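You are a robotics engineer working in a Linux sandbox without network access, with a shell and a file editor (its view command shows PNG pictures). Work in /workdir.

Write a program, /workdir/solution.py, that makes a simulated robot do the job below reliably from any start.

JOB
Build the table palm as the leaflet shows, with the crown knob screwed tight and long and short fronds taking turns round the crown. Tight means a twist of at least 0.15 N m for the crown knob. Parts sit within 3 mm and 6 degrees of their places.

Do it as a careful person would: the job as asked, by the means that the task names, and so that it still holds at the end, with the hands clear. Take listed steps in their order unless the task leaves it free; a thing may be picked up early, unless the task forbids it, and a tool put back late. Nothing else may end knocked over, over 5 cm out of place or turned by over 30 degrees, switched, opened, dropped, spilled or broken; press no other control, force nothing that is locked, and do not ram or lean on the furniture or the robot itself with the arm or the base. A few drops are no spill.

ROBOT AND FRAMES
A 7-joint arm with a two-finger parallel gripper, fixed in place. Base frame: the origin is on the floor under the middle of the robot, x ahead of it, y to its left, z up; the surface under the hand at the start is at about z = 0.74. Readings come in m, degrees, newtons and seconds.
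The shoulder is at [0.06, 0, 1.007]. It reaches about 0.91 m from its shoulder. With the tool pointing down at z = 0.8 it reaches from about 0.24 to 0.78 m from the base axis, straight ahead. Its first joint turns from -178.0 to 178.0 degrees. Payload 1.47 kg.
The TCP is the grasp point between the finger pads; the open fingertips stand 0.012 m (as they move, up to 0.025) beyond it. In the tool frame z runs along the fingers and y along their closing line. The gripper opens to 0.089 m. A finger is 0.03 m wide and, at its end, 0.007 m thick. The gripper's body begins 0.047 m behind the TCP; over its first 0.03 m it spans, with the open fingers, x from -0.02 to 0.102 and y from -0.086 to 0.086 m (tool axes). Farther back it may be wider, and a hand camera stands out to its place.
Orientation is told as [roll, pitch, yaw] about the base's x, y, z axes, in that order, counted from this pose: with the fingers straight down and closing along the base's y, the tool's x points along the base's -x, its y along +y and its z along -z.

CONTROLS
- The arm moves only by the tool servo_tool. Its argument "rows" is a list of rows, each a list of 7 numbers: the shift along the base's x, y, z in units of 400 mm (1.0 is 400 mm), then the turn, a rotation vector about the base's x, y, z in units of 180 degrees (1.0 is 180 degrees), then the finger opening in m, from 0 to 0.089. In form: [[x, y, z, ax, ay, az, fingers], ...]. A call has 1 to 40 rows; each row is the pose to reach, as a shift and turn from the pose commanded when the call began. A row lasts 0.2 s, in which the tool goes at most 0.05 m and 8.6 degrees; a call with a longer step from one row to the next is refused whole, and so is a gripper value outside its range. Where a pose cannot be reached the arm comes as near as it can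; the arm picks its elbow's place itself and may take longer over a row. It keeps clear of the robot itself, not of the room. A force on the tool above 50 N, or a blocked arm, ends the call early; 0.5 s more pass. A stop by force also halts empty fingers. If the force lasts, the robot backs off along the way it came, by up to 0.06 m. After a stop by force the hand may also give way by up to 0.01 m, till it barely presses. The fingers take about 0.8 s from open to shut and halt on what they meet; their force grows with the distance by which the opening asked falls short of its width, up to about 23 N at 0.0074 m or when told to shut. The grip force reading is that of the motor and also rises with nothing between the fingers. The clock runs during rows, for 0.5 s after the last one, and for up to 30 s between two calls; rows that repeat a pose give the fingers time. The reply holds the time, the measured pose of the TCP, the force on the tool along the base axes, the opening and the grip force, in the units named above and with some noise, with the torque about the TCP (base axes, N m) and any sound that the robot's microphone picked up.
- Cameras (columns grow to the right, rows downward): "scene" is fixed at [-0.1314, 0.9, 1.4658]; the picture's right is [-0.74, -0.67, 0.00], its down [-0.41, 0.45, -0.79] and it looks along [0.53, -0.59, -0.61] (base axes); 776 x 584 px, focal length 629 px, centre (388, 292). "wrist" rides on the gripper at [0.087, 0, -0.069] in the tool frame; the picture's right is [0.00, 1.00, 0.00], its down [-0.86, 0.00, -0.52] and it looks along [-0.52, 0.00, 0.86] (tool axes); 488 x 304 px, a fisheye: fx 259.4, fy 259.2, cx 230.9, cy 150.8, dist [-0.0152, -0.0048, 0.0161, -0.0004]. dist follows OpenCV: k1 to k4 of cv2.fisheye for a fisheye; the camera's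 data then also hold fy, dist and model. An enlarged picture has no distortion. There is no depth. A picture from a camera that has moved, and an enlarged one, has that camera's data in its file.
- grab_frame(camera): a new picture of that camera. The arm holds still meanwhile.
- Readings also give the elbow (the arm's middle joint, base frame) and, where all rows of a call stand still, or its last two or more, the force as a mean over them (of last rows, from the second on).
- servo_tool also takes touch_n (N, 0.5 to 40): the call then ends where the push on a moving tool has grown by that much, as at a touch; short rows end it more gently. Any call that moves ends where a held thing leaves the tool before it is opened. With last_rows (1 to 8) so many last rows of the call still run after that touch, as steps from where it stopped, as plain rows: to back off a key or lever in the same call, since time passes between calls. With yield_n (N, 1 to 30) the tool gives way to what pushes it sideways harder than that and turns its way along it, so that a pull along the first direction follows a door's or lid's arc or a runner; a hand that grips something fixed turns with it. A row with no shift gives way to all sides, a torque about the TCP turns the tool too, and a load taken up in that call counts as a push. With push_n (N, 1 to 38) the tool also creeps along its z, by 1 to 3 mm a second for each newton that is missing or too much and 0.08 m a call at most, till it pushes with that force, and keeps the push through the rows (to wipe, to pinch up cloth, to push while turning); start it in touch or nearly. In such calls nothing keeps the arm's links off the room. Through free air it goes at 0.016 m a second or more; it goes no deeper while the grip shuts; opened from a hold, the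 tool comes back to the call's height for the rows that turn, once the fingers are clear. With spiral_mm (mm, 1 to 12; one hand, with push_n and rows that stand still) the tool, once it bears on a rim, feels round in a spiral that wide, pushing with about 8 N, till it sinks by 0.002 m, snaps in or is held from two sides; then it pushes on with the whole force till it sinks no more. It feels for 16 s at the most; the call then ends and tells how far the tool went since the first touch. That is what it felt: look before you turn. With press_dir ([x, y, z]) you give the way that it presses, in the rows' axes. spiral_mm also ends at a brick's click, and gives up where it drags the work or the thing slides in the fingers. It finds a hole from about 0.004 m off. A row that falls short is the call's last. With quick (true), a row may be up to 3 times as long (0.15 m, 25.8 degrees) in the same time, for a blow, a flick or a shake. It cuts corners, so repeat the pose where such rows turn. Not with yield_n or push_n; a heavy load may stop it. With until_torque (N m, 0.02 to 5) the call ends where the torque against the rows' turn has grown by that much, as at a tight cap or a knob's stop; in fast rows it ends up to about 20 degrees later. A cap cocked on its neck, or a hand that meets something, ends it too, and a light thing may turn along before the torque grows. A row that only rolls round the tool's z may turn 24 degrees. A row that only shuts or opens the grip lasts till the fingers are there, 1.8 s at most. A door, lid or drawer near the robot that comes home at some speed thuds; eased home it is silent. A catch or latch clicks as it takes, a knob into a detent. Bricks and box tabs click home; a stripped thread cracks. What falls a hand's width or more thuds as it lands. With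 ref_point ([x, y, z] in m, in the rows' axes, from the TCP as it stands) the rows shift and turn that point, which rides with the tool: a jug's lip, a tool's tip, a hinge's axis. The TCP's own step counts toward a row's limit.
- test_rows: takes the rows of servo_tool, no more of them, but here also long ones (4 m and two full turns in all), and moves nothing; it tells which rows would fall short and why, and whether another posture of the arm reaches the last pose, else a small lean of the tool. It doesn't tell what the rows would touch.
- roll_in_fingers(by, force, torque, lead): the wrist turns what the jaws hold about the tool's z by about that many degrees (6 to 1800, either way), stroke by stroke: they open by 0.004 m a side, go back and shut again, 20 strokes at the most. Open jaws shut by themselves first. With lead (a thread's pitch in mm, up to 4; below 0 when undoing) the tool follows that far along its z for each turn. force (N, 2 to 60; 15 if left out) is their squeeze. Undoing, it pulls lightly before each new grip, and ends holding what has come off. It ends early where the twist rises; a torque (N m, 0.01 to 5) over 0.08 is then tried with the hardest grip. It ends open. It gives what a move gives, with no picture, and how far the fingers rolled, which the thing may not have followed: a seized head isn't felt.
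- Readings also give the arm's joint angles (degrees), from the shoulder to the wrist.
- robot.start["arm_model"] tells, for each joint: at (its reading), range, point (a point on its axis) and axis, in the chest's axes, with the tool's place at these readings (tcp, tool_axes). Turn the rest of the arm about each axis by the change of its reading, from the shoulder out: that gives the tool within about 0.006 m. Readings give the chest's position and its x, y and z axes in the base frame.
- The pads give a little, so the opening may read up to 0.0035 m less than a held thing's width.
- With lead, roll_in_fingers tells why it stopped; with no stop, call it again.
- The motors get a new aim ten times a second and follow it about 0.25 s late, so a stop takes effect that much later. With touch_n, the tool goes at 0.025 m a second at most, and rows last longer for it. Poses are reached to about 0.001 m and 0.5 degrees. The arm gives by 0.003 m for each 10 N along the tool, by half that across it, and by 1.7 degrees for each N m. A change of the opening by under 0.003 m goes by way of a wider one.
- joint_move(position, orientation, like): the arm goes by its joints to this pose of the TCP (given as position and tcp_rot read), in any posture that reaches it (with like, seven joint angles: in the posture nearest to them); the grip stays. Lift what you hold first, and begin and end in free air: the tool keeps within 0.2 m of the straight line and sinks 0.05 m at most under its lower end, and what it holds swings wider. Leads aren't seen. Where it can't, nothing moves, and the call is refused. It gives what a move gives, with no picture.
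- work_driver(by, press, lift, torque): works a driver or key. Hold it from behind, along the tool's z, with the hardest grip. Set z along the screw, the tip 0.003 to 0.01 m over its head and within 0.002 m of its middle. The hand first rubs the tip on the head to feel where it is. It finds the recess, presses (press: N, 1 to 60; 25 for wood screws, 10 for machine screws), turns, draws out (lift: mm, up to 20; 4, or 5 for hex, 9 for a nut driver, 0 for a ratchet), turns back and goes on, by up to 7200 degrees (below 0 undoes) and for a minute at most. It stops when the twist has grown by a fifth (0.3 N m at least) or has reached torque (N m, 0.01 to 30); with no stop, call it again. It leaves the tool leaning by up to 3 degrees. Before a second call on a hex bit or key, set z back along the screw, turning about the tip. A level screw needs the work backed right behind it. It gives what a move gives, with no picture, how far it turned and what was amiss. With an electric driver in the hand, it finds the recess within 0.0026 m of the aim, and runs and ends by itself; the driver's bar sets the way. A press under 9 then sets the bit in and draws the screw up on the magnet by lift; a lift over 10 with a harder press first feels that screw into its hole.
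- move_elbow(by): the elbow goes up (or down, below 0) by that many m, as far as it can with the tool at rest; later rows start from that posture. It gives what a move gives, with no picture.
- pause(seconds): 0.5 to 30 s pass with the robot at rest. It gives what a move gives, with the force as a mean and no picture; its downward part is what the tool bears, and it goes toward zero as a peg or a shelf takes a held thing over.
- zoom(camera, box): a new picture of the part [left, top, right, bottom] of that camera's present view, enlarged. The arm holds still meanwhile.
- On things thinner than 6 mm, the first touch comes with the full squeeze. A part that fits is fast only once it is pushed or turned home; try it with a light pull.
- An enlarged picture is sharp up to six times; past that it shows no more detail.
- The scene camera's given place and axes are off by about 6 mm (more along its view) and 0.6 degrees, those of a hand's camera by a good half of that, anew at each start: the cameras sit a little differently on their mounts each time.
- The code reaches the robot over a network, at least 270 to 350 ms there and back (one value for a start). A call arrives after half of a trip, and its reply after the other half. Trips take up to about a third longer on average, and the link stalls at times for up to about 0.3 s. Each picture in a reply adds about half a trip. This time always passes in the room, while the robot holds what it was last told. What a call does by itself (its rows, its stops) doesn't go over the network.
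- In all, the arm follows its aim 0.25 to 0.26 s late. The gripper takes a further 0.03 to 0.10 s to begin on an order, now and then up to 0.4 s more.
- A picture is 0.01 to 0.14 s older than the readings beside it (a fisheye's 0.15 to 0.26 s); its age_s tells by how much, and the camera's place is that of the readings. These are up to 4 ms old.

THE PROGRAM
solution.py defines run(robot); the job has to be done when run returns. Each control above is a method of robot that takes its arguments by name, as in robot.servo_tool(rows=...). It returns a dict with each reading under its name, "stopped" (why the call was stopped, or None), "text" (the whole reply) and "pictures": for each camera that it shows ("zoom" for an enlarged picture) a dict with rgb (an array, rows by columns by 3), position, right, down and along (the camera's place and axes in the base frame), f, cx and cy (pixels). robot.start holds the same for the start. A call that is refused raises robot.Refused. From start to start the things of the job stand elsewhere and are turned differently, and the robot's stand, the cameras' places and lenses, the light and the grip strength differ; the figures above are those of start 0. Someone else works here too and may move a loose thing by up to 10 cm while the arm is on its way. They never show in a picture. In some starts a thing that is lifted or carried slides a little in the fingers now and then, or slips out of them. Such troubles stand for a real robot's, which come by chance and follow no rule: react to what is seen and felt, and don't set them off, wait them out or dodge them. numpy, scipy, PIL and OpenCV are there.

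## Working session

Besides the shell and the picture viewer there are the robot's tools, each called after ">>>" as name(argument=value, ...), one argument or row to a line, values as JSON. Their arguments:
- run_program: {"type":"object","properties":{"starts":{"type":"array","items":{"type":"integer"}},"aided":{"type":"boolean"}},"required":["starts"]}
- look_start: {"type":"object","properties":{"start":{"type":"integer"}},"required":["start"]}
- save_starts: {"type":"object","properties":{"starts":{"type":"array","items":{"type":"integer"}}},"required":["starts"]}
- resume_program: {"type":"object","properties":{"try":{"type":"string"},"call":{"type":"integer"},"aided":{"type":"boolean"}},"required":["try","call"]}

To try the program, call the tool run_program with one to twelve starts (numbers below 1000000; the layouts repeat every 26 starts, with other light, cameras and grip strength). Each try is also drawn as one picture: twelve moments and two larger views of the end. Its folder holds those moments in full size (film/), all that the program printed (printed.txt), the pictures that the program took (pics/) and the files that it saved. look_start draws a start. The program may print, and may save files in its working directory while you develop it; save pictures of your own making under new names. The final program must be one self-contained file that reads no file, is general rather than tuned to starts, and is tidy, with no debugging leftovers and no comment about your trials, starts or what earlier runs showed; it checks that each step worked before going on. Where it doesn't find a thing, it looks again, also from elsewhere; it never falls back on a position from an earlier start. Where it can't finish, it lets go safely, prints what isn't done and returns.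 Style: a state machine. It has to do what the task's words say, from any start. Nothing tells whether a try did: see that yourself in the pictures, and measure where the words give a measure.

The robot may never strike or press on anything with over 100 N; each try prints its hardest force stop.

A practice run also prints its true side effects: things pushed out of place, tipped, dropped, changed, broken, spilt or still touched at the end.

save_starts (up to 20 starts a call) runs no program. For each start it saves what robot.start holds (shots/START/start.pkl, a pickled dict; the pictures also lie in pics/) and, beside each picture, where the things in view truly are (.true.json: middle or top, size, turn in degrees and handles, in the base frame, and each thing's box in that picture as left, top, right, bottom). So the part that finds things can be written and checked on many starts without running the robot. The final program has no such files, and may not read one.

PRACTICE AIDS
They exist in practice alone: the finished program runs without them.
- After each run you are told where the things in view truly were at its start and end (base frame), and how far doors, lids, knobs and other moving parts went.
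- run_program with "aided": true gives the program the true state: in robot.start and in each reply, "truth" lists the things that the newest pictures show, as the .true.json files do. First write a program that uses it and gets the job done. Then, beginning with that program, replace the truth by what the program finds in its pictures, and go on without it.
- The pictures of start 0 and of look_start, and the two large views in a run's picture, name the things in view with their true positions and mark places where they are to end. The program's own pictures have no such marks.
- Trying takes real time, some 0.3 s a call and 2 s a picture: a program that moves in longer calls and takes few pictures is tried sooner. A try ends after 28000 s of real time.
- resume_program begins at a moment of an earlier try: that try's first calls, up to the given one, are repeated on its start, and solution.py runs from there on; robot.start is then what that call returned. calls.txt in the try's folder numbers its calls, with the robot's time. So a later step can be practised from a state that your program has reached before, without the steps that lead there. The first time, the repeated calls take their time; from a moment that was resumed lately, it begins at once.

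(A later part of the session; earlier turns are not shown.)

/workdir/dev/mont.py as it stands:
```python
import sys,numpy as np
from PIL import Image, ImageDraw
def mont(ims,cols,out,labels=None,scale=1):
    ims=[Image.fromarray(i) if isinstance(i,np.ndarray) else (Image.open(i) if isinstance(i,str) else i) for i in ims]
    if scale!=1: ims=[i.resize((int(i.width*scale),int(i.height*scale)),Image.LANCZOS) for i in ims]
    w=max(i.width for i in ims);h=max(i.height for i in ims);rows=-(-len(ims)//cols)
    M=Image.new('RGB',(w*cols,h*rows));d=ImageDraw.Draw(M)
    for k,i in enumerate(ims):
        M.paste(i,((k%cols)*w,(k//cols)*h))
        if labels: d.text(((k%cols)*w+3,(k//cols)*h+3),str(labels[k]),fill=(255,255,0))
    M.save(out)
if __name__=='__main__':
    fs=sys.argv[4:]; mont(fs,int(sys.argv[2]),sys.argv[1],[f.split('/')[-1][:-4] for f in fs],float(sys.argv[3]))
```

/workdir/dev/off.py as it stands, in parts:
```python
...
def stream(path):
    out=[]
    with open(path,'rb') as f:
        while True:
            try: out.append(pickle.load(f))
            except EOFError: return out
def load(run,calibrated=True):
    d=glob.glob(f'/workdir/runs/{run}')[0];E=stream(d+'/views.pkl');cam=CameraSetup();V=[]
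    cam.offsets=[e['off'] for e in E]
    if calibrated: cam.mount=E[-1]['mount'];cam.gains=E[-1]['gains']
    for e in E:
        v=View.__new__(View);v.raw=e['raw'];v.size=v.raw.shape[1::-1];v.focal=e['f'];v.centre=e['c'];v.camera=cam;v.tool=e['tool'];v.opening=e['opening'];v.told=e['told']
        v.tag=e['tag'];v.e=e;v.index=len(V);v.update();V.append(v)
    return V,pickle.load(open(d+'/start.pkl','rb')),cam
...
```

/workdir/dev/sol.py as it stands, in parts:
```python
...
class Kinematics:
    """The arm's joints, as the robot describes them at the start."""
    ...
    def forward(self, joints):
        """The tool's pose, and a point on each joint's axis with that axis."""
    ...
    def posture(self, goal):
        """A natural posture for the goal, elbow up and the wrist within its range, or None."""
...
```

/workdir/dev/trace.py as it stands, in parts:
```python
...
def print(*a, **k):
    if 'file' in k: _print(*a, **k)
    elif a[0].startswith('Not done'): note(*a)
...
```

View /workdir/pics/m.png

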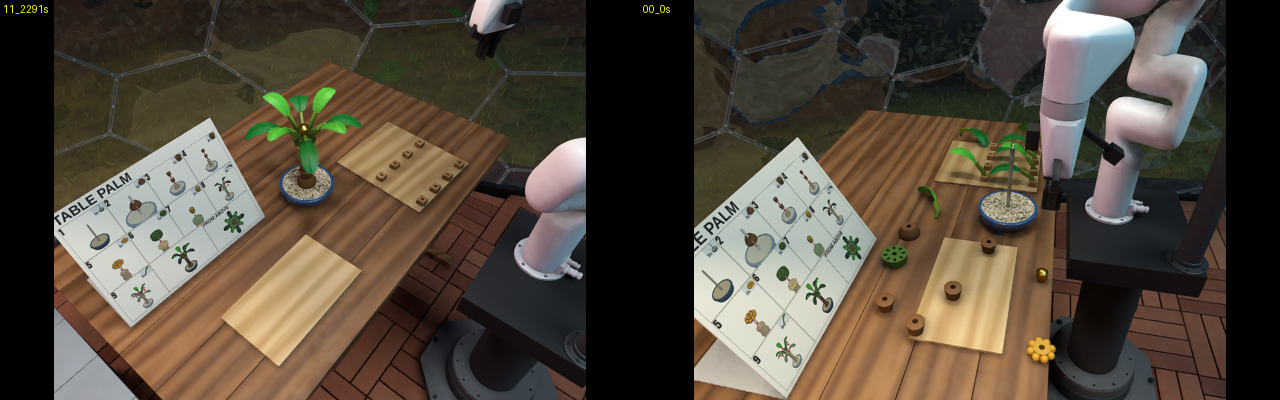

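```bash
cd /workdir && export OMP_NUM_THREADS=1 && cat > dev/w11.py <<'EOF'
import sys;sys.path.insert(0,'/workdir/dev')
from off import *
import os
R=[]
for d in sorted(glob.glob('/workdir/runs/020_start*')):
    st=pickle.load(open(d+'/start.pkl','rb'));K=Kinematics(st)
    for e in stream(d+'/views.pkl'):
        j=K.posture(e['tool']);q=e['joints']
        if j is None: continue
        a,b=K.forward(j)[1],K.forward(q)[1]
        R.append((d[-3:],e['n'],e['tag'],j,q,np.linalg.norm(a[3]-b[3]),a[3][2]-b[3][2],np.linalg.norm(a[4]-b[4])))
pickle.dump(R,open('/tmp/elb.pkl','wb'))
dev=np.array([r[5] for r in R]);j7=np.array([abs(r[3][6]) for r in R]);dz=np.array([r[6] for r in R])
print(len(R),np.percentile(dev,[25,50,75,90,97,100]).round(3),np.percentile(dz,[25,50,75,90,97,100]).round(3))
for a in range(0,180,30): m=(j7>=a)&(j7<a+30);print(a,m.sum(),np.percentile(dev[m],[25,50,75,90,100]).round(3))
for s,a,b in (('113',1090,1200),('115',800,880),('111',925,1000)):
    for r in R:
        if r[0]==s and a<r[1]<b: print(r[0],r[1],r[2][:9],r[3].round().astype(int),r[4].round().astype(int),round(r[5],3),round(r[6],3))
EOF
python dev/w11.py | sed 's/  */ /g'
```

```text
1913 [0.01 0.032 0.084 0.153 0.239 0.46 ] [0. 0.002 0.012 0.039 0.102 0.311]
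0 1238 [0.009 0.029 0.073 0.131 0.46 ]
30 242 [0.009 0.03 0.07 0.158 0.404]
60 149 [0.012 0.04 0.09 0.197 0.355]
90 135 [0.015 0.059 0.141 0.201 0.428]
120 108 [0.017 0.06 0.191 0.284 0.434]
150 41 [0.013 0.033 0.142 0.192 0.277]
113 1093 measure_c [ 22 -3 0 110 -3 50 7] [-14 -4 35 110 0 50 5] 0.011 0.0
113 1096 inspect [-17 -17 1 146 -9 34 24] [-33 -18 17 146 0 34 18] 0.024 0.001
113 1101 inspect [-40 6 0 110 -1 69 -6] [-42 6 2 110 -1 69 -6] 0.001 0.0
113 1106 pick [-83 -8 48 165 -17 -7 10] [-88 -7 47 162 -44 -6 32] 0.008 -0.0
113 1129 inspect [ 50 36 0 72 -1 71 -129] [-110 -39 149 72 19 73 -139] 0.051 0.009
113 1134 inspect [ 26 -2 -3 139 63 43 -114] [-69 39 93 144 -1 22 -70] 0.194 0.064
113 1139 pick [ 35 54 3 58 16 95 -145] [ 7 72 68 57 -35 100 -121] 0.109 0.059
113 1150 plant [ 12 31 0 51 1 109 9] [-10 36 42 50 -20 111 20] 0.043 0.01
113 1162 inspect [ 50 36 0 71 -1 72 -131] [ 14 53 65 68 -47 85 -108] 0.117 0.047
113 1167 inspect [ 26 -2 -3 138 62 43 -113] [-69 41 92 143 -7 23 -65] 0.205 0.072
113 1170 pick [35 55 3 56 16 96 34] [ 16 62 42 56 -14 95 49] 0.063 0.021
113 1181 plant [ 12 28 0 55 2 106 -170] [ -23 48 80 52 -44 117 -147] 0.097 0.042
113 1186 plant [ 16 44 0 39 2 106 -165] [ -4 57 72 35 -52 116 -149] 0.05 0.027
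113 1198 check_fro [ 23 29 -1 52 -7 101 -87] [ 2 33 39 50 -28 104 -77] 0.039 0.008
115 802 inspect [ -28 -9 -2 140 26 69 -138] [ 50 -42 -75 141 -13 64 -102] 0.204 0.072
115 805 inspect [ 37 -72 -1 159 1 83 -12] [ 23 -72 7 159 10 84 -23] 0.069 0.003
115 808 inspect_h [-55 -49 -7 172 17 47 -68] [-19 -66 -49 170 -36 53 -29] 0.191 0.079
115 813 inspect_h [-53 -19 -2 149 13 43 -61] [ 5 -36 -59 148 -30 48 -28] 0.156 0.042
115 816 pick [ -25 -17 -8 166 37 60 -101] [ 27 -40 -71 168 -4 50 -69] 0.175 0.06
115 827 park [-75 26 1 114 34 90 -18] [-24 44 -60 111 55 112 -36] 0.153 0.049
115 848 inspect [-43 5 0 103 4 91 12] [ 28 24 -84 102 23 96 -5] 0.105 0.022
115 853 inspect [-25 -23 0 133 -3 83 -15] [ 86 45 -127 132 25 91 -47] 0.201 0.061
115 858 pick [-37 9 0 126 -17 68 152] [ 39 49 -85 125 29 73 113] 0.225 0.093
115 870 plant [ 11 -37 7 135 -24 70 73] [ 33 -37 -8 134 -35 77 82] 0.065 -0.0
115 873 plant [ 20 -21 5 123 -29 71 81] [ 36 -21 -8 123 -34 74 85] 0.028 0.0
111 926 inspect [ -80 -23 -11 160 54 46 -116] [ -46 -33 -45 162 32 34 -100] 0.095 0.023
111 929 inspect [-50 -14 7 155 -25 14 39] [-74 -17 34 156 0 12 21] 0.04 0.004
111 932 inspect_h [-45 -46 0 167 0 47 -1] [-50 -46 6 167 6 47 -5] 0.021 0.001
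111 935 inspect_h [-49 -68 -4 175 7 65 -53] [-40 -70 -13 175 -3 65 -45] 0.046 0.007
111 940 pick [-46 25 -2 109 -23 71 24] [-50 25 3 109 -25 72 25] 0.008 0.0
111 951 park [-75 23 0 124 30 95 158] [-58 24 -18 123 34 98 153] 0.033 0.003
111 967 inspect [ -55 23 1 95 25 94 -143] [ -76 25 26 96 18 90 -137] 0.038 0.003
111 972 inspect [ -27 -24 0 139 -3 65 -109] [ -65 -29 34 138 14 66 -124] 0.089 0.012
111 977 pick [-33 -3 1 140 -15 67 158] [-119 -39 84 140 22 70 125] 0.192 0.063
111 990 plant [ -3 -34 -4 126 14 113 -146] [ -4 -34 -4 126 14 113 -146] 0.002 -0.0
111 993 plant [ 8 -26 -4 121 19 106 -136] [ 0 -25 2 121 21 107 -138] 0.018 -0.0
```

```bash
cd /workdir && wc -l src/*.py && cat src/a_core.py
```

```text
   278 src/a_core.py
    98 src/b_view.py
   228 src/c_fit.py
   132 src/d_find.py
   479 src/e_parts.py
   141 src/f_site.py
   326 src/g_plan.py
   264 src/h_arm.py
   602 src/i_job.py
  2548 total
"""Builds the table palm: trunk, coconut ring, crown, knob, then the long and the short fronds.

Lengths are in metres and angles in degrees. A pose is a 4 x 4 matrix in the base frame.
"""
import copy
import functools
import itertools

import cv2
import numpy as np
from scipy.optimize import least_squares
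from scipy.spatial import ConvexHull, cKDTree
from scipy.spatial.transform import Rotation


class Trouble(Exception):
    """A step did not work; the state machine retries it."""


class Lost(Trouble):
    """Something is not where it was; the state machine looks over the whole table again."""


# ---------------------------------------------------------------- poses

X, Y, Z = np.eye(3)
TOOL_DOWN = np.diag([-1.0, 1.0, -1.0])


def unit(v):
    v = np.asarray(v, float)
    return v / np.maximum(np.linalg.norm(v, axis=-1, keepdims=True), 1e-12)


def heading(azimuth, rise=0.0):
    a, r = np.radians([azimuth, rise])
    return np.array([np.cos(a) * np.cos(r), np.sin(a) * np.cos(r), np.sin(r)])


def azimuth_of(v):
    return np.degrees(np.arctan2(v[1], v[0]))


def wrap(angle):
    return (angle + 180.0) % 360.0 - 180.0


def angle_between(a, b):
    return np.degrees(np.arccos(np.clip(unit(a) @ unit(b), -1, 1)))


def pose(rotation=None, place=(0, 0, 0)):
    T = np.eye(4)
    if rotation is not None:
        T[:3, :3] = rotation
    T[:3, 3] = place
    return T


def spin(rotvec):
    return cv2.Rodrigues(np.radians(np.asarray(rotvec, float)))[0]


def rotvec_of(rotation):
    return Rotation.from_matrix(rotation).as_rotvec(degrees=True)


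def frame(z, x):
    """The rotation with this z axis whose x axis is nearest to x."""
    z = unit(z)
    x = unit(x - z * (x @ z))
    return np.column_stack([x, np.cross(z, x), z])


def upright(T, place):
    """The pose T set straight by the least turn and brought to this place."""
    axis = np.cross(T[:3, 2], Z)
    return pose(spin(angle_between(T[:3, 2], Z) * unit(axis)) @ T[:3, :3], place)


def inverse(T):
    return pose(T[:3, :3].T, -T[:3, :3].T @ T[:3, 3])


def apply(T, points):
    return np.asarray(points) @ T[:3, :3].T + T[:3, 3]


def shifted(T, by):
    return pose(T[:3, :3], T[:3, 3] + by)


def gap(A, B):
    """The distance and the angle between two poses."""
    cosine = (np.trace(A[:3, :3].T @ B[:3, :3]) - 1) / 2
    return np.linalg.norm(A[:3, 3] - B[:3, 3]), np.degrees(np.arccos(np.clip(cosine, -1, 1)))


def blend(A, B, share):
    turn = spin(share * rotvec_of(B[:3, :3] @ A[:3, :3].T))
    return pose(turn @ A[:3, :3], A[:3, 3] + share * (B[:3, 3] - A[:3, 3]))


def circle(radius, z=0.0, count=48):
    a = np.linspace(0, 2 * np.pi, count, endpoint=False)
    return np.column_stack([radius * np.cos(a), radius * np.sin(a), np.full(count, z)])


def grid(xs, ys, zs):
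    return np.stack(np.meshgrid(xs, ys, zs, indexing="ij"), -1).reshape(-1, 3).astype(float)


# ---------------------------------------------------------------- the arm and the hand

CAMERA = pose(frame(np.array([-0.5171, 0, 0.8559]), Y), [0.0867, 0, -0.0691])
WIDE_OPEN = 0.089


def finger_tip(opening):
    """How far the fingertips stand beyond the TCP."""
    return np.interp(opening, [0, 0.02, 0.036, 0.055, 0.075, 0.089], [0.025, 0.0247, 0.0236, 0.021, 0.0165, 0.012])


@functools.lru_cache(256)
def hand_boxes(opening):
    """The hand as boxes in the tool frame: their lower corners and their upper corners."""
    h, tip = opening / 2, finger_tip(opening)
    finger = [(0.015, h, h + 0.007, tip - 0.039, tip),
              (0.008, h + 0.007, h + 0.014, tip - 0.040, tip - 0.007),
              (0.014, h + 0.004, h + 0.018, tip - 0.072, tip - 0.039),
              (0.009, h + 0.018, h + 0.028, tip - 0.072, tip - 0.046),
              (0.009, h + 0.028, h + 0.040, tip - 0.080, tip - 0.055),
              (0.007, 0.040, 0.054 + 0.375 * opening, -0.085, tip - 0.060)]
    body = [(-0.022, 0.031, 0.051, -0.078, -0.047), (-0.030, 0.035, 0.051, -0.115, -0.078),
            (-0.040, 0.040, 0.052, -0.200, -0.115), (-0.057, -0.030, 0.017, -0.120, -0.079),
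            (0.035, 0.080, 0.008, -0.125, -0.084), (0.074, 0.103, 0.016, -0.098, -0.060)]
    boxes = [((-x, y0, z0), (x, y1, z1)) for x, a, b, z0, z1 in finger for y0, y1 in ((a, b), (-b, -a))]
    boxes += [((x0, -y, z0), (x1, y, z1)) for x0, x1, y, z0, z1 in body]
    return np.array(boxes).transpose(1, 0, 2)


@functools.lru_cache(256)
def hand_corners(opening):
    low, high = hand_boxes(opening)
    return low[:, None] + grid((0, 1), (0, 1), (0, 1)) * (high - low)[:, None]


class Kinematics:
    """The arm's joints, as the robot describes them at the start."""

    def __init__(self, start):
        model = start["arm_model"]
        chest = pose(np.array(start["chest axes"]).T, start["chest position"])
        self.zero = np.array(model["at"])
        self.low, self.high = np.array(model["range"]).T + [[4], [-4]]
        self.points = apply(chest, model["point"])
        self.axes = unit(np.array(model["axis"]) @ chest[:3, :3].T)
        self.home = chest @ pose(np.array(model["tool_axes"]).T, model["tcp"])
        self.home[:3, :3] = frame(self.home[:3, 2], self.home[:3, 0])
        self.shoulder = self.points[1]

    def forward(self, joints):
        """The tool's pose, and a point on each joint's axis with that axis."""
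        R, t = np.eye(3), np.zeros(3)
        points, axes = np.empty((7, 3)), np.empty((7, 3))
        for i, change in enumerate(joints - self.zero):
            points[i], axes[i] = R @ self.points[i] + t, R @ self.axes[i]
            R = R @ spin(self.axes[i] * change)
            t = points[i] - R @ self.points[i]
        return pose(R, t) @ self.home, points, axes

    def solve(self, goal, seed, relax=0.0):
        """Joints near the seed that reach the goal, or None. relax draws the elbow upright."""
        joints = np.array(seed, float)
        for count in range(40):
            T, points, axes = self.forward(joints)
            turn = cv2.Rodrigues(goal[:3, :3] @ T[:3, :3].T)[0].ravel()
            error = np.r_[goal[:3, 3] - T[:3, 3], 0.3 * turn]
            pull = relax if count < 10 else 0.0
            if not pull and np.linalg.norm(error) < 2e-4:
                return joints
            J = np.vstack([np.cross(axes, T[:3, 3] - points).T, 0.3 * axes.T])
            wish = -pull * np.radians(joints) * [0, 0, 1, 0, 0.3, 0, 0]
            step = np.degrees(wish + J.T @ np.linalg.solve(J @ J.T + 1e-4 * np.eye(6), error - J @ wish))
            joints += step * min(1.0, 25 / max(np.abs(step).max(), 1e-9))
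            joints[:6] = np.clip(joints[:6], self.low[:6], self.high[:6])
        return None

    def posture(self, goal):
        """A natural posture for the goal, elbow up and the wrist within its range, or None."""
        bearing = azimuth_of(goal[:3, 3] - self.shoulder)
        for swing in (0, 35, -35):
            seed = np.array([bearing - swing, 0, swing, 120, 0, 60, 0.0])
            level = self.forward(seed)[0]
            seed[6] = azimuth_of(level[:3, :3].T @ frame(level[:3, 2], goal[:3, 0])[:, 0])
            joints = self.solve(goal, seed, relax=0.0 if swing else 0.4)
            if joints is None:
                return None
            joints[6] = wrap(joints[6])
            if self.low[6] < joints[6] < self.high[6]:
                return joints
        return None

    def strain(self, joints):
        """0 for a comfortable posture, rising to about 1 at the end of a joint or with the arm stretched out."""
        room = np.minimum(joints - self.low, self.high - joints).min()
        return max(1 - room / 15, 0) + max(1 - joints[3] / 35, 0)

    def is_easy(self, goal):
        joints = self.posture(goal)
        return joints is not None and self.strain(joints) < 0.9

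    def links(self, joints):
        """Centres of balls that cover the arm from the elbow to the wrist. Near its base the arm minds itself."""
        _, points, axes = self.forward(joints)
        elbow, wrist, flange = points[[3, 4, 6]]
        forearm = np.linspace(wrist + axes[4] * (axes[4] @ (elbow - wrist)), wrist, 9)
        spine = np.vstack([forearm, np.linspace(wrist, flange, 4)[1:3]])
        breadth = np.r_[[0.028] * 9, 0.02, 0.01][:, None] * axes[5]
        neck = np.linspace(flange + axes[6] * (axes[6] @ (wrist - flange)), flange, 3)
        balls = np.vstack([spine + breadth, spine - breadth, neck])
        return balls[np.linalg.norm(balls[:, :2] - self.shoulder[:2], axis=1) > 0.165]


class Obstacles:
    """Points to keep clear of, each with a margin of its own.

    floor gives the height of the ground under points; canopy gives a height that is safe even if things were moved.
    """
    LINK_RADIUS = 0.047

    def __init__(self, clouds, floor, canopy):
        self.points = np.vstack([points for points, _ in clouds])
        self.margins = np.concatenate([np.zeros(len(points)) + margin for points, margin in clouds])
        self.tree = cKDTree(self.points)
        self.floor, self.canopy = floor, canopy

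    def within(self, centre, radius):
        near = np.linalg.norm(self.points - centre, axis=1) < radius
        return Obstacles([(self.points[near], self.margins[near]), (centre[None] - Z, 0.0)], self.floor, self.canopy)

    def hand(self, tool, opening, sweep=0.0):
        """The least distance of the hand, as it comes so far along its fingers. Its tips may go close to the ground."""
        corners = apply(tool, hand_corners(opening).reshape(-1, 3))
        heights = corners[:, 2] - self.floor(corners)
        clear = min(heights[16:].min(), max(heights[:16].min(), 6 * heights[:16].min() - 0.003), 0.03)
        x, y, z = np.float32(tool[:3, :3].T @ (self.points - tool[:3, 3]).T)
        y = np.abs(y)
        near = (z < 0.055) & (z > -0.29) & (y < 0.11) & (x < 0.135) & (x > -0.09) & ((z < -0.015) | (np.abs(x) < 0.045))
        if clear > 0 and near.any():
            low, high = hand_boxes(opening)
            low, high = np.float32(low - sweep * Z)[high[:, 1] > 0], np.float32(high)[high[:, 1] > 0]
            beyond = [np.maximum(low[:, [i]] - v[near], v[near] - high[:, [i]]) for i, v in enumerate((x, y, z))]
            distance = np.sqrt(sum(np.maximum(b, 0) ** 2 for b in beyond)) + np.minimum(np.maximum.reduce(beyond), 0)
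            clear = min(clear, (distance.min(0) - self.margins[near]).min())
        return clear

    def cloud(self, points, radius=0.0):
        distance, nearest = self.tree.query(points, distance_upper_bound=radius + 0.06)
        distance -= np.append(self.margins, 0)[nearest]
        return np.minimum(distance, points[:, 2] - self.floor(points)).min(initial=1.0) - radius

    def arm(self, links):
        return self.cloud(links, self.LINK_RADIUS)

    def way_out(self, place):
        """The level direction that leads away from what stands higher than this place."""
        offsets = place - self.points
        return unit(offsets[(offsets[:, 2] < -0.04) & (np.linalg.norm(offsets[:, :2], axis=1) < 0.2)].sum(0) * [1, 1, 0])

    def hides(self, eye, target, radius):
        """The share of a ball round the target that things between it and the eye cover."""
        depth = np.linalg.norm(target - eye)
        local = (self.points - eye) @ frame(target - eye, X + 0.1 * Y)
        local = local[(local[:, 2] > 0.02) & (local[:, 2] < depth - 0.035)]
        seen = local[:, :2] * depth / local[:, 2:]
        cells = np.floor(seen[np.linalg.norm(seen, axis=1) < radius] / radius * 3)
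        return len(np.unique(cells, axis=0)) / 32
```

```bash
cd /workdir && cat src/h_arm.py
```

```text
# ---------------------------------------------------------------- moving and looking

class Arm:
    """Moves the robot, keeps track of its commanded pose and takes its pictures."""
    ROW_SHIFT, ROW_TURN = 0.045, 8.2

    def __init__(self, robot):
        self.robot = robot
        self.joints_model = Kinematics(robot.start)
        self.lens = robot.start["pictures"]["wrist"]
        self.camera = CameraSetup()
        self.read(robot.start)
        self.aim = self.tool.copy()
        self.opening = WIDE_OPEN
        self.load = None

    def read(self, reply):
        self.reply = reply
        self.tool = pose(Rotation.from_euler("xyz", reply["tcp_rot"], degrees=True).as_matrix() @ TOOL_DOWN,
                         reply["position"])
        self.joints = np.array(reply["joint angles"], float)
        self.width = reply["opening"]
        self.force = np.array(reply.get("mean force", reply["wrist_force"]), float)
        return reply

    def command(self, name, **arguments):
        """Calls a control that moves the tool in its own way."""
        try:
            self.read(getattr(self.robot, name)(**arguments))
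        except self.robot.Refused as refusal:
            raise Trouble(f"{name} was refused: {refusal}")
        self.aim = self.tool.copy()
        if self.load is not None and (self.width < 0.003 or "held thing left" in (self.reply["stopped"] or "")):
            self.load = None
            raise Lost("the part has slipped out of the fingers")
        return self.reply

    def follow(self, poses, opening=None, **options):
        """Runs the tool through the poses, a row each. Returns why it stopped early, or None."""
        if opening is not None:
            self.opening = float(np.clip(opening, 0, WIDE_OPEN))
        for first in range(0, len(poses), 39):
            part = poses[max(first - 1, 0):first + 39]
            if np.greater(gap(self.aim, part[0]), (0.0495, 8.5)).any():
                return "the arm has fallen behind"
            rows = [[*((T[:3, 3] - self.aim[:3, 3]) / 0.4), *(rotvec_of(T[:3, :3] @ self.aim[:3, :3].T) / 180),
                     self.opening] for T in part]
            stopped = self.command("servo_tool", rows=np.round(rows, 6).tolist(), **options)["stopped"]
            if stopped:
                return stopped
            distance, angle = gap(self.tool, part[-1])
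            if "push_n" in options or "yield_n" in options or distance > 0.008 or angle > 4:
                continue
            if np.linalg.norm(self.force) > 2.5:
                self.aim = part[-1].copy()
            elif distance < 0.0016 and angle < 0.8:
                self.aim = blend(part[-1], self.tool, 0.3)
        return None

    def line(self, goal, step=ROW_SHIFT, rest=0, **options):
        """A straight move. Returns why it stopped early, or None."""
        distance, angle = gap(self.aim, goal)
        count = int(max(distance / step, angle / self.ROW_TURN)) + 1
        return self.follow([blend(self.aim, goal, (i + 1) / count) for i in range(count)] + [goal] * rest, **options)

    def settle(self, goal):
        for _ in range(2):
            distance, angle = gap(self.tool, goal)
            if distance < 0.0006 and angle < 0.35:
                break
            self.line(goal, rest=1)

    def grip(self, opening):
        self.follow([self.aim] * 2, opening)

    def ease_grip(self):
        """Holds on so lightly that the load can turn between the pads."""
        self.grip(self.width - 0.0022)

    def weight(self):
        """What the hand bears."""
        self.command("pause", seconds=1.5)
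        return -self.force[2]

    def outline(self):
        """Points of the hand and its load, in the tool frame."""
        corners = hand_corners(self.width).reshape(-1, 3)
        return corners if self.load is None else np.vstack([corners, self.load])

    def clearance(self, obstacles, tool):
        """The least distance of the hand and its load from the obstacles."""
        clear = obstacles.hand(tool, self.width)
        return clear if self.load is None else min(clear, obstacles.cloud(apply(tool, self.load)))

    def raised(self, tool, joints, height):
        """Joints that lift the tool to this height, drawing it in where the reach ends."""
        if tool[2, 3] >= height:
            return joints
        inward = unit((self.joints_model.shoulder - tool[:3, 3]) * [1, 1, 0])
        for draw in (0, 0.04, 0.09, 0.15):
            found = self.joints_model.solve(shifted(tool, Z * (height - tool[2, 3]) + inward * draw), joints)
            if found is not None:
                return found
        return None

    def rows_along(self, corners):
        """Joints and poses along straight lines in joint space, as far apart as rows may be."""
        path, last = [], self.aim
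        for a, b in zip(corners, corners[1:]):
            done = 0.0
            while done < 1 and np.abs(b - a).max() > 1e-6:
                share = min(1 - done, 14 / np.abs(b - a).max())
                while True:
                    joints = a + (done + share) * (b - a)
                    tool = self.joints_model.forward(joints)[0]
                    distance, angle = gap(last, tool)
                    excess = max(distance / self.ROW_SHIFT, angle / self.ROW_TURN)
                    if excess <= 1:
                        break
                    share *= 0.97 / excess
                path.append((joints, tool))
                done, last = done + share + 1e-9, tool
        return path

    def ways(self, now, goal, posture, obstacles):
        """Ways to the goal as corners in joint space: first those high enough even if things were moved, the low ones first."""
        def is_high(joints):
            points = apply(self.joints_model.forward(joints)[0], self.outline())
            return (points[:, 2] > obstacles.canopy(points)).all()

        wariness = (False,) if gap(self.aim, goal)[0] < 0.05 else (True, False)
        for aside, wary in itertools.product((0, 0.04, 0.09), wariness):
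            tools = [shifted(T, aside * obstacles.way_out(T[:3, 3])) for T in (self.aim, goal)]
            low = [self.joints_model.solve(T, joints) for T, joints in zip(tools, (now, posture))]
            for height in (0, 0.82, 0.85, 0.89, 0.94, 1.0, 1.04, 1.08, 1.13, 1.2, 1.27):
                high = [None if joints is None else self.raised(T, joints, height) for T, joints in zip(tools, low)]
                if any(joints is None for joints in high):
                    continue
                half = np.mean(high, 0)
                half = self.raised(self.joints_model.forward(half)[0], half, height - 0.01)
                if half is not None and (not wary or all(map(is_high, np.linspace(high, half, 5).reshape(-1, 7)))):
                    yield [now, low[0], high[0], half, high[1], low[1], posture]

    def route(self, goal, posture, obstacles):
        """The first way to the goal that keeps well clear of the obstacles, else the one with most room, else None."""
        def clearances(joints, tool):
            return np.array([self.clearance(obstacles, tool), obstacles.arm(self.joints_model.links(joints))])

        def room(joints, tool):
            need = np.min([clear - 0.002 + 0.15 * gap(T, tool)[0] for T, clear in ends], axis=0, initial=0.025)
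            return 1 + ((clearances(joints, tool) - need) / np.maximum(need, 0.005)).min()

        now = self.joints_model.solve(self.aim, self.joints)
        now = self.joints if now is None else now
        ends = [(self.aim, clearances(now, self.aim)), (goal, np.maximum(clearances(posture, goal), [-np.inf, 0.006]))]
        best, most = None, 0.2
        for corners in self.ways(now, goal, posture, obstacles):
            path = self.rows_along(corners)
            halves = [((a[0] + b[0]) / 2, blend(a[1], b[1], 0.5)) for a, b in zip(path, path[1:])]
            least = np.inf
            for point in path + halves:
                least = min(least, room(*point))
                if least <= most:
                    break
            else:
                best, most = [tool for _, tool in path] + [goal], least
            if most >= 1:
                break
        return best

    def travel(self, goal, obstacles):
        """Goes to the goal round the obstacles. Returns False where it finds no way."""
        posture = self.joints_model.posture(goal)
        if posture is None:
            return False
        for attempt in range(3):
            path = self.route(goal, posture, obstacles)
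            if path is None:
                return False
            stopped = self.follow(path)
            if not stopped and 0.003 < gap(self.tool, goal)[0] < 0.015:
                self.follow([self.aim])
                self.line(goal, rest=1)
            distance, angle = gap(self.tool, goal)
            if distance < 0.004 and angle < 2:
                return True
            if stopped and np.linalg.norm(self.force) > 8:
                self.line(shifted(self.aim, 0.03 * unit(self.force)))
                raise Trouble("the hand met something on its way")
            if attempt < 2:
                self.change_posture(attempt)
        return False

    def change_posture(self, thoroughly):
        """Frees an arm that has run into the end of a joint."""
        posture = self.joints_model.posture(self.tool)
        if thoroughly and posture is not None and self.tool[2, 3] > 1.1:
            angles = Rotation.from_matrix(self.tool[:3, :3] @ TOOL_DOWN).as_euler("xyz", degrees=True)
            self.command("joint_move", position=self.tool[:3, 3].tolist(), orientation=angles.tolist(),
                         like=posture.tolist())
        else:
            self.command("move_elbow", by=0.15)

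    def pixel(self, tool, target):
        """Where the target lies in the fisheye picture, and how far away."""
        ray = apply(inverse(tool @ CAMERA), target)
        off_axis = np.arctan2(np.hypot(*ray[:2]), ray[2])
        return self.lens["f"] * off_axis * unit(ray[:2]) + [self.lens["cx"], self.lens["cy"]], np.linalg.norm(ray)

    def shoot(self, target, radius):
        """An enlarged wrist picture of a ball round the target."""
        self.follow([self.aim])
        centre, distance = self.pixel(self.tool, target)
        size = np.array(self.lens["rgb"].shape[1::-1])
        half = max(self.lens["f"] * np.arctan2(radius, distance), 30)
        centre = np.clip(centre, [half, 12], size - [half, 12])
        reach = np.minimum(half, np.minimum(centre, size - centre))
        try:
            reply = self.robot.zoom(camera="wrist", box=np.r_[centre - reach, centre + reach].round().astype(int).tolist())
        except self.robot.Refused as refusal:
            raise Trouble(f"zoom was refused: {refusal}")
        return View(reply["pictures"]["zoom"], self.camera, self.tool, self.width)

    def eye_pose(self, target, eye, side, bearing=17.0):
        """The tool pose with the camera at the eye, on this side of the hand, and the target clear of the fingers."""
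        out, ray = heading(side), target - eye
        pitch = np.degrees(np.arctan2(ray @ out, -ray[2])) + bearing
        rotation = frame(heading(side, pitch - 90), out)
        return pose(rotation, eye - rotation @ CAMERA[:3, 3])

    def look(self, target, radius, obstacles, distance=0.28, slant=20, apart=()):
        """Goes to the nearest pose with a free view of the target and takes a picture.

        The line of sight leans by about the slant and differs from those of the views in apart.
        """
        own = hand_corners(self.width)[:12].reshape(-1, 3)
        own = unit((own if self.load is None else np.vstack([own, self.load])) - CAMERA[:3, 3])
        size = np.array(self.lens["rgb"].shape[1::-1])
        outward = azimuth_of(target - self.joints_model.shoulder)
        sides = [azimuth_of(self.aim[:3, 0])] + [outward + turn for turn in range(-135, 136, 45)]
        options = []
        for around, (further, lean) in itertools.product(range(0, 360, 30), ((0, 1), (0.1, 1), (0.04, 1.6), (0.06, 0.5))):
            direction = heading(outward + around, 90 - slant * lean)
            spread = min([angle_between(direction, view.eye - target) for view in apart] + [90])
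            eye = target + (distance + further) * direction
            cost = 60 * obstacles.hides(eye, target, radius / 2) + 30 * further + 5 * abs(lean - 1) + max(1.6 * slant - spread, 0)
            for side, bearing in itertools.product(sides, (17, 28)):
                tool = self.eye_pose(target, eye, side, bearing)
                spot, _ = self.pixel(tool, target)
                ray = unit(apply(inverse(tool), target) - CAMERA[:3, 3])
                free = np.arccos((own @ ray).max()) * (distance + further) / radius
                if (spot > 25).all() and (spot < size - 25).all():
                    shift, turn = gap(self.aim, tool)
                    options.append((cost + max(shift / 0.06, turn / 11) + abs(wrap(side - outward)) / 40
                                    + 60 * max(0.8 - free, 0), tool))
        tools = (tool for _, tool in sorted(options, key=lambda option: option[0])
                 if all(self.clearance(obstacles, shifted(tool, rise * Z)) > 0.025 for rise in (0, 0.05, 0.1, 0.15))
                 and self.joints_model.is_easy(tool) and obstacles.arm(self.joints_model.links(self.joints_model.posture(tool))) > 0.025)
        for tool in itertools.islice(tools, 8):
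            if self.travel(tool, obstacles):
                return self.shoot(target, radius)
        raise Trouble("no place to look from")
```

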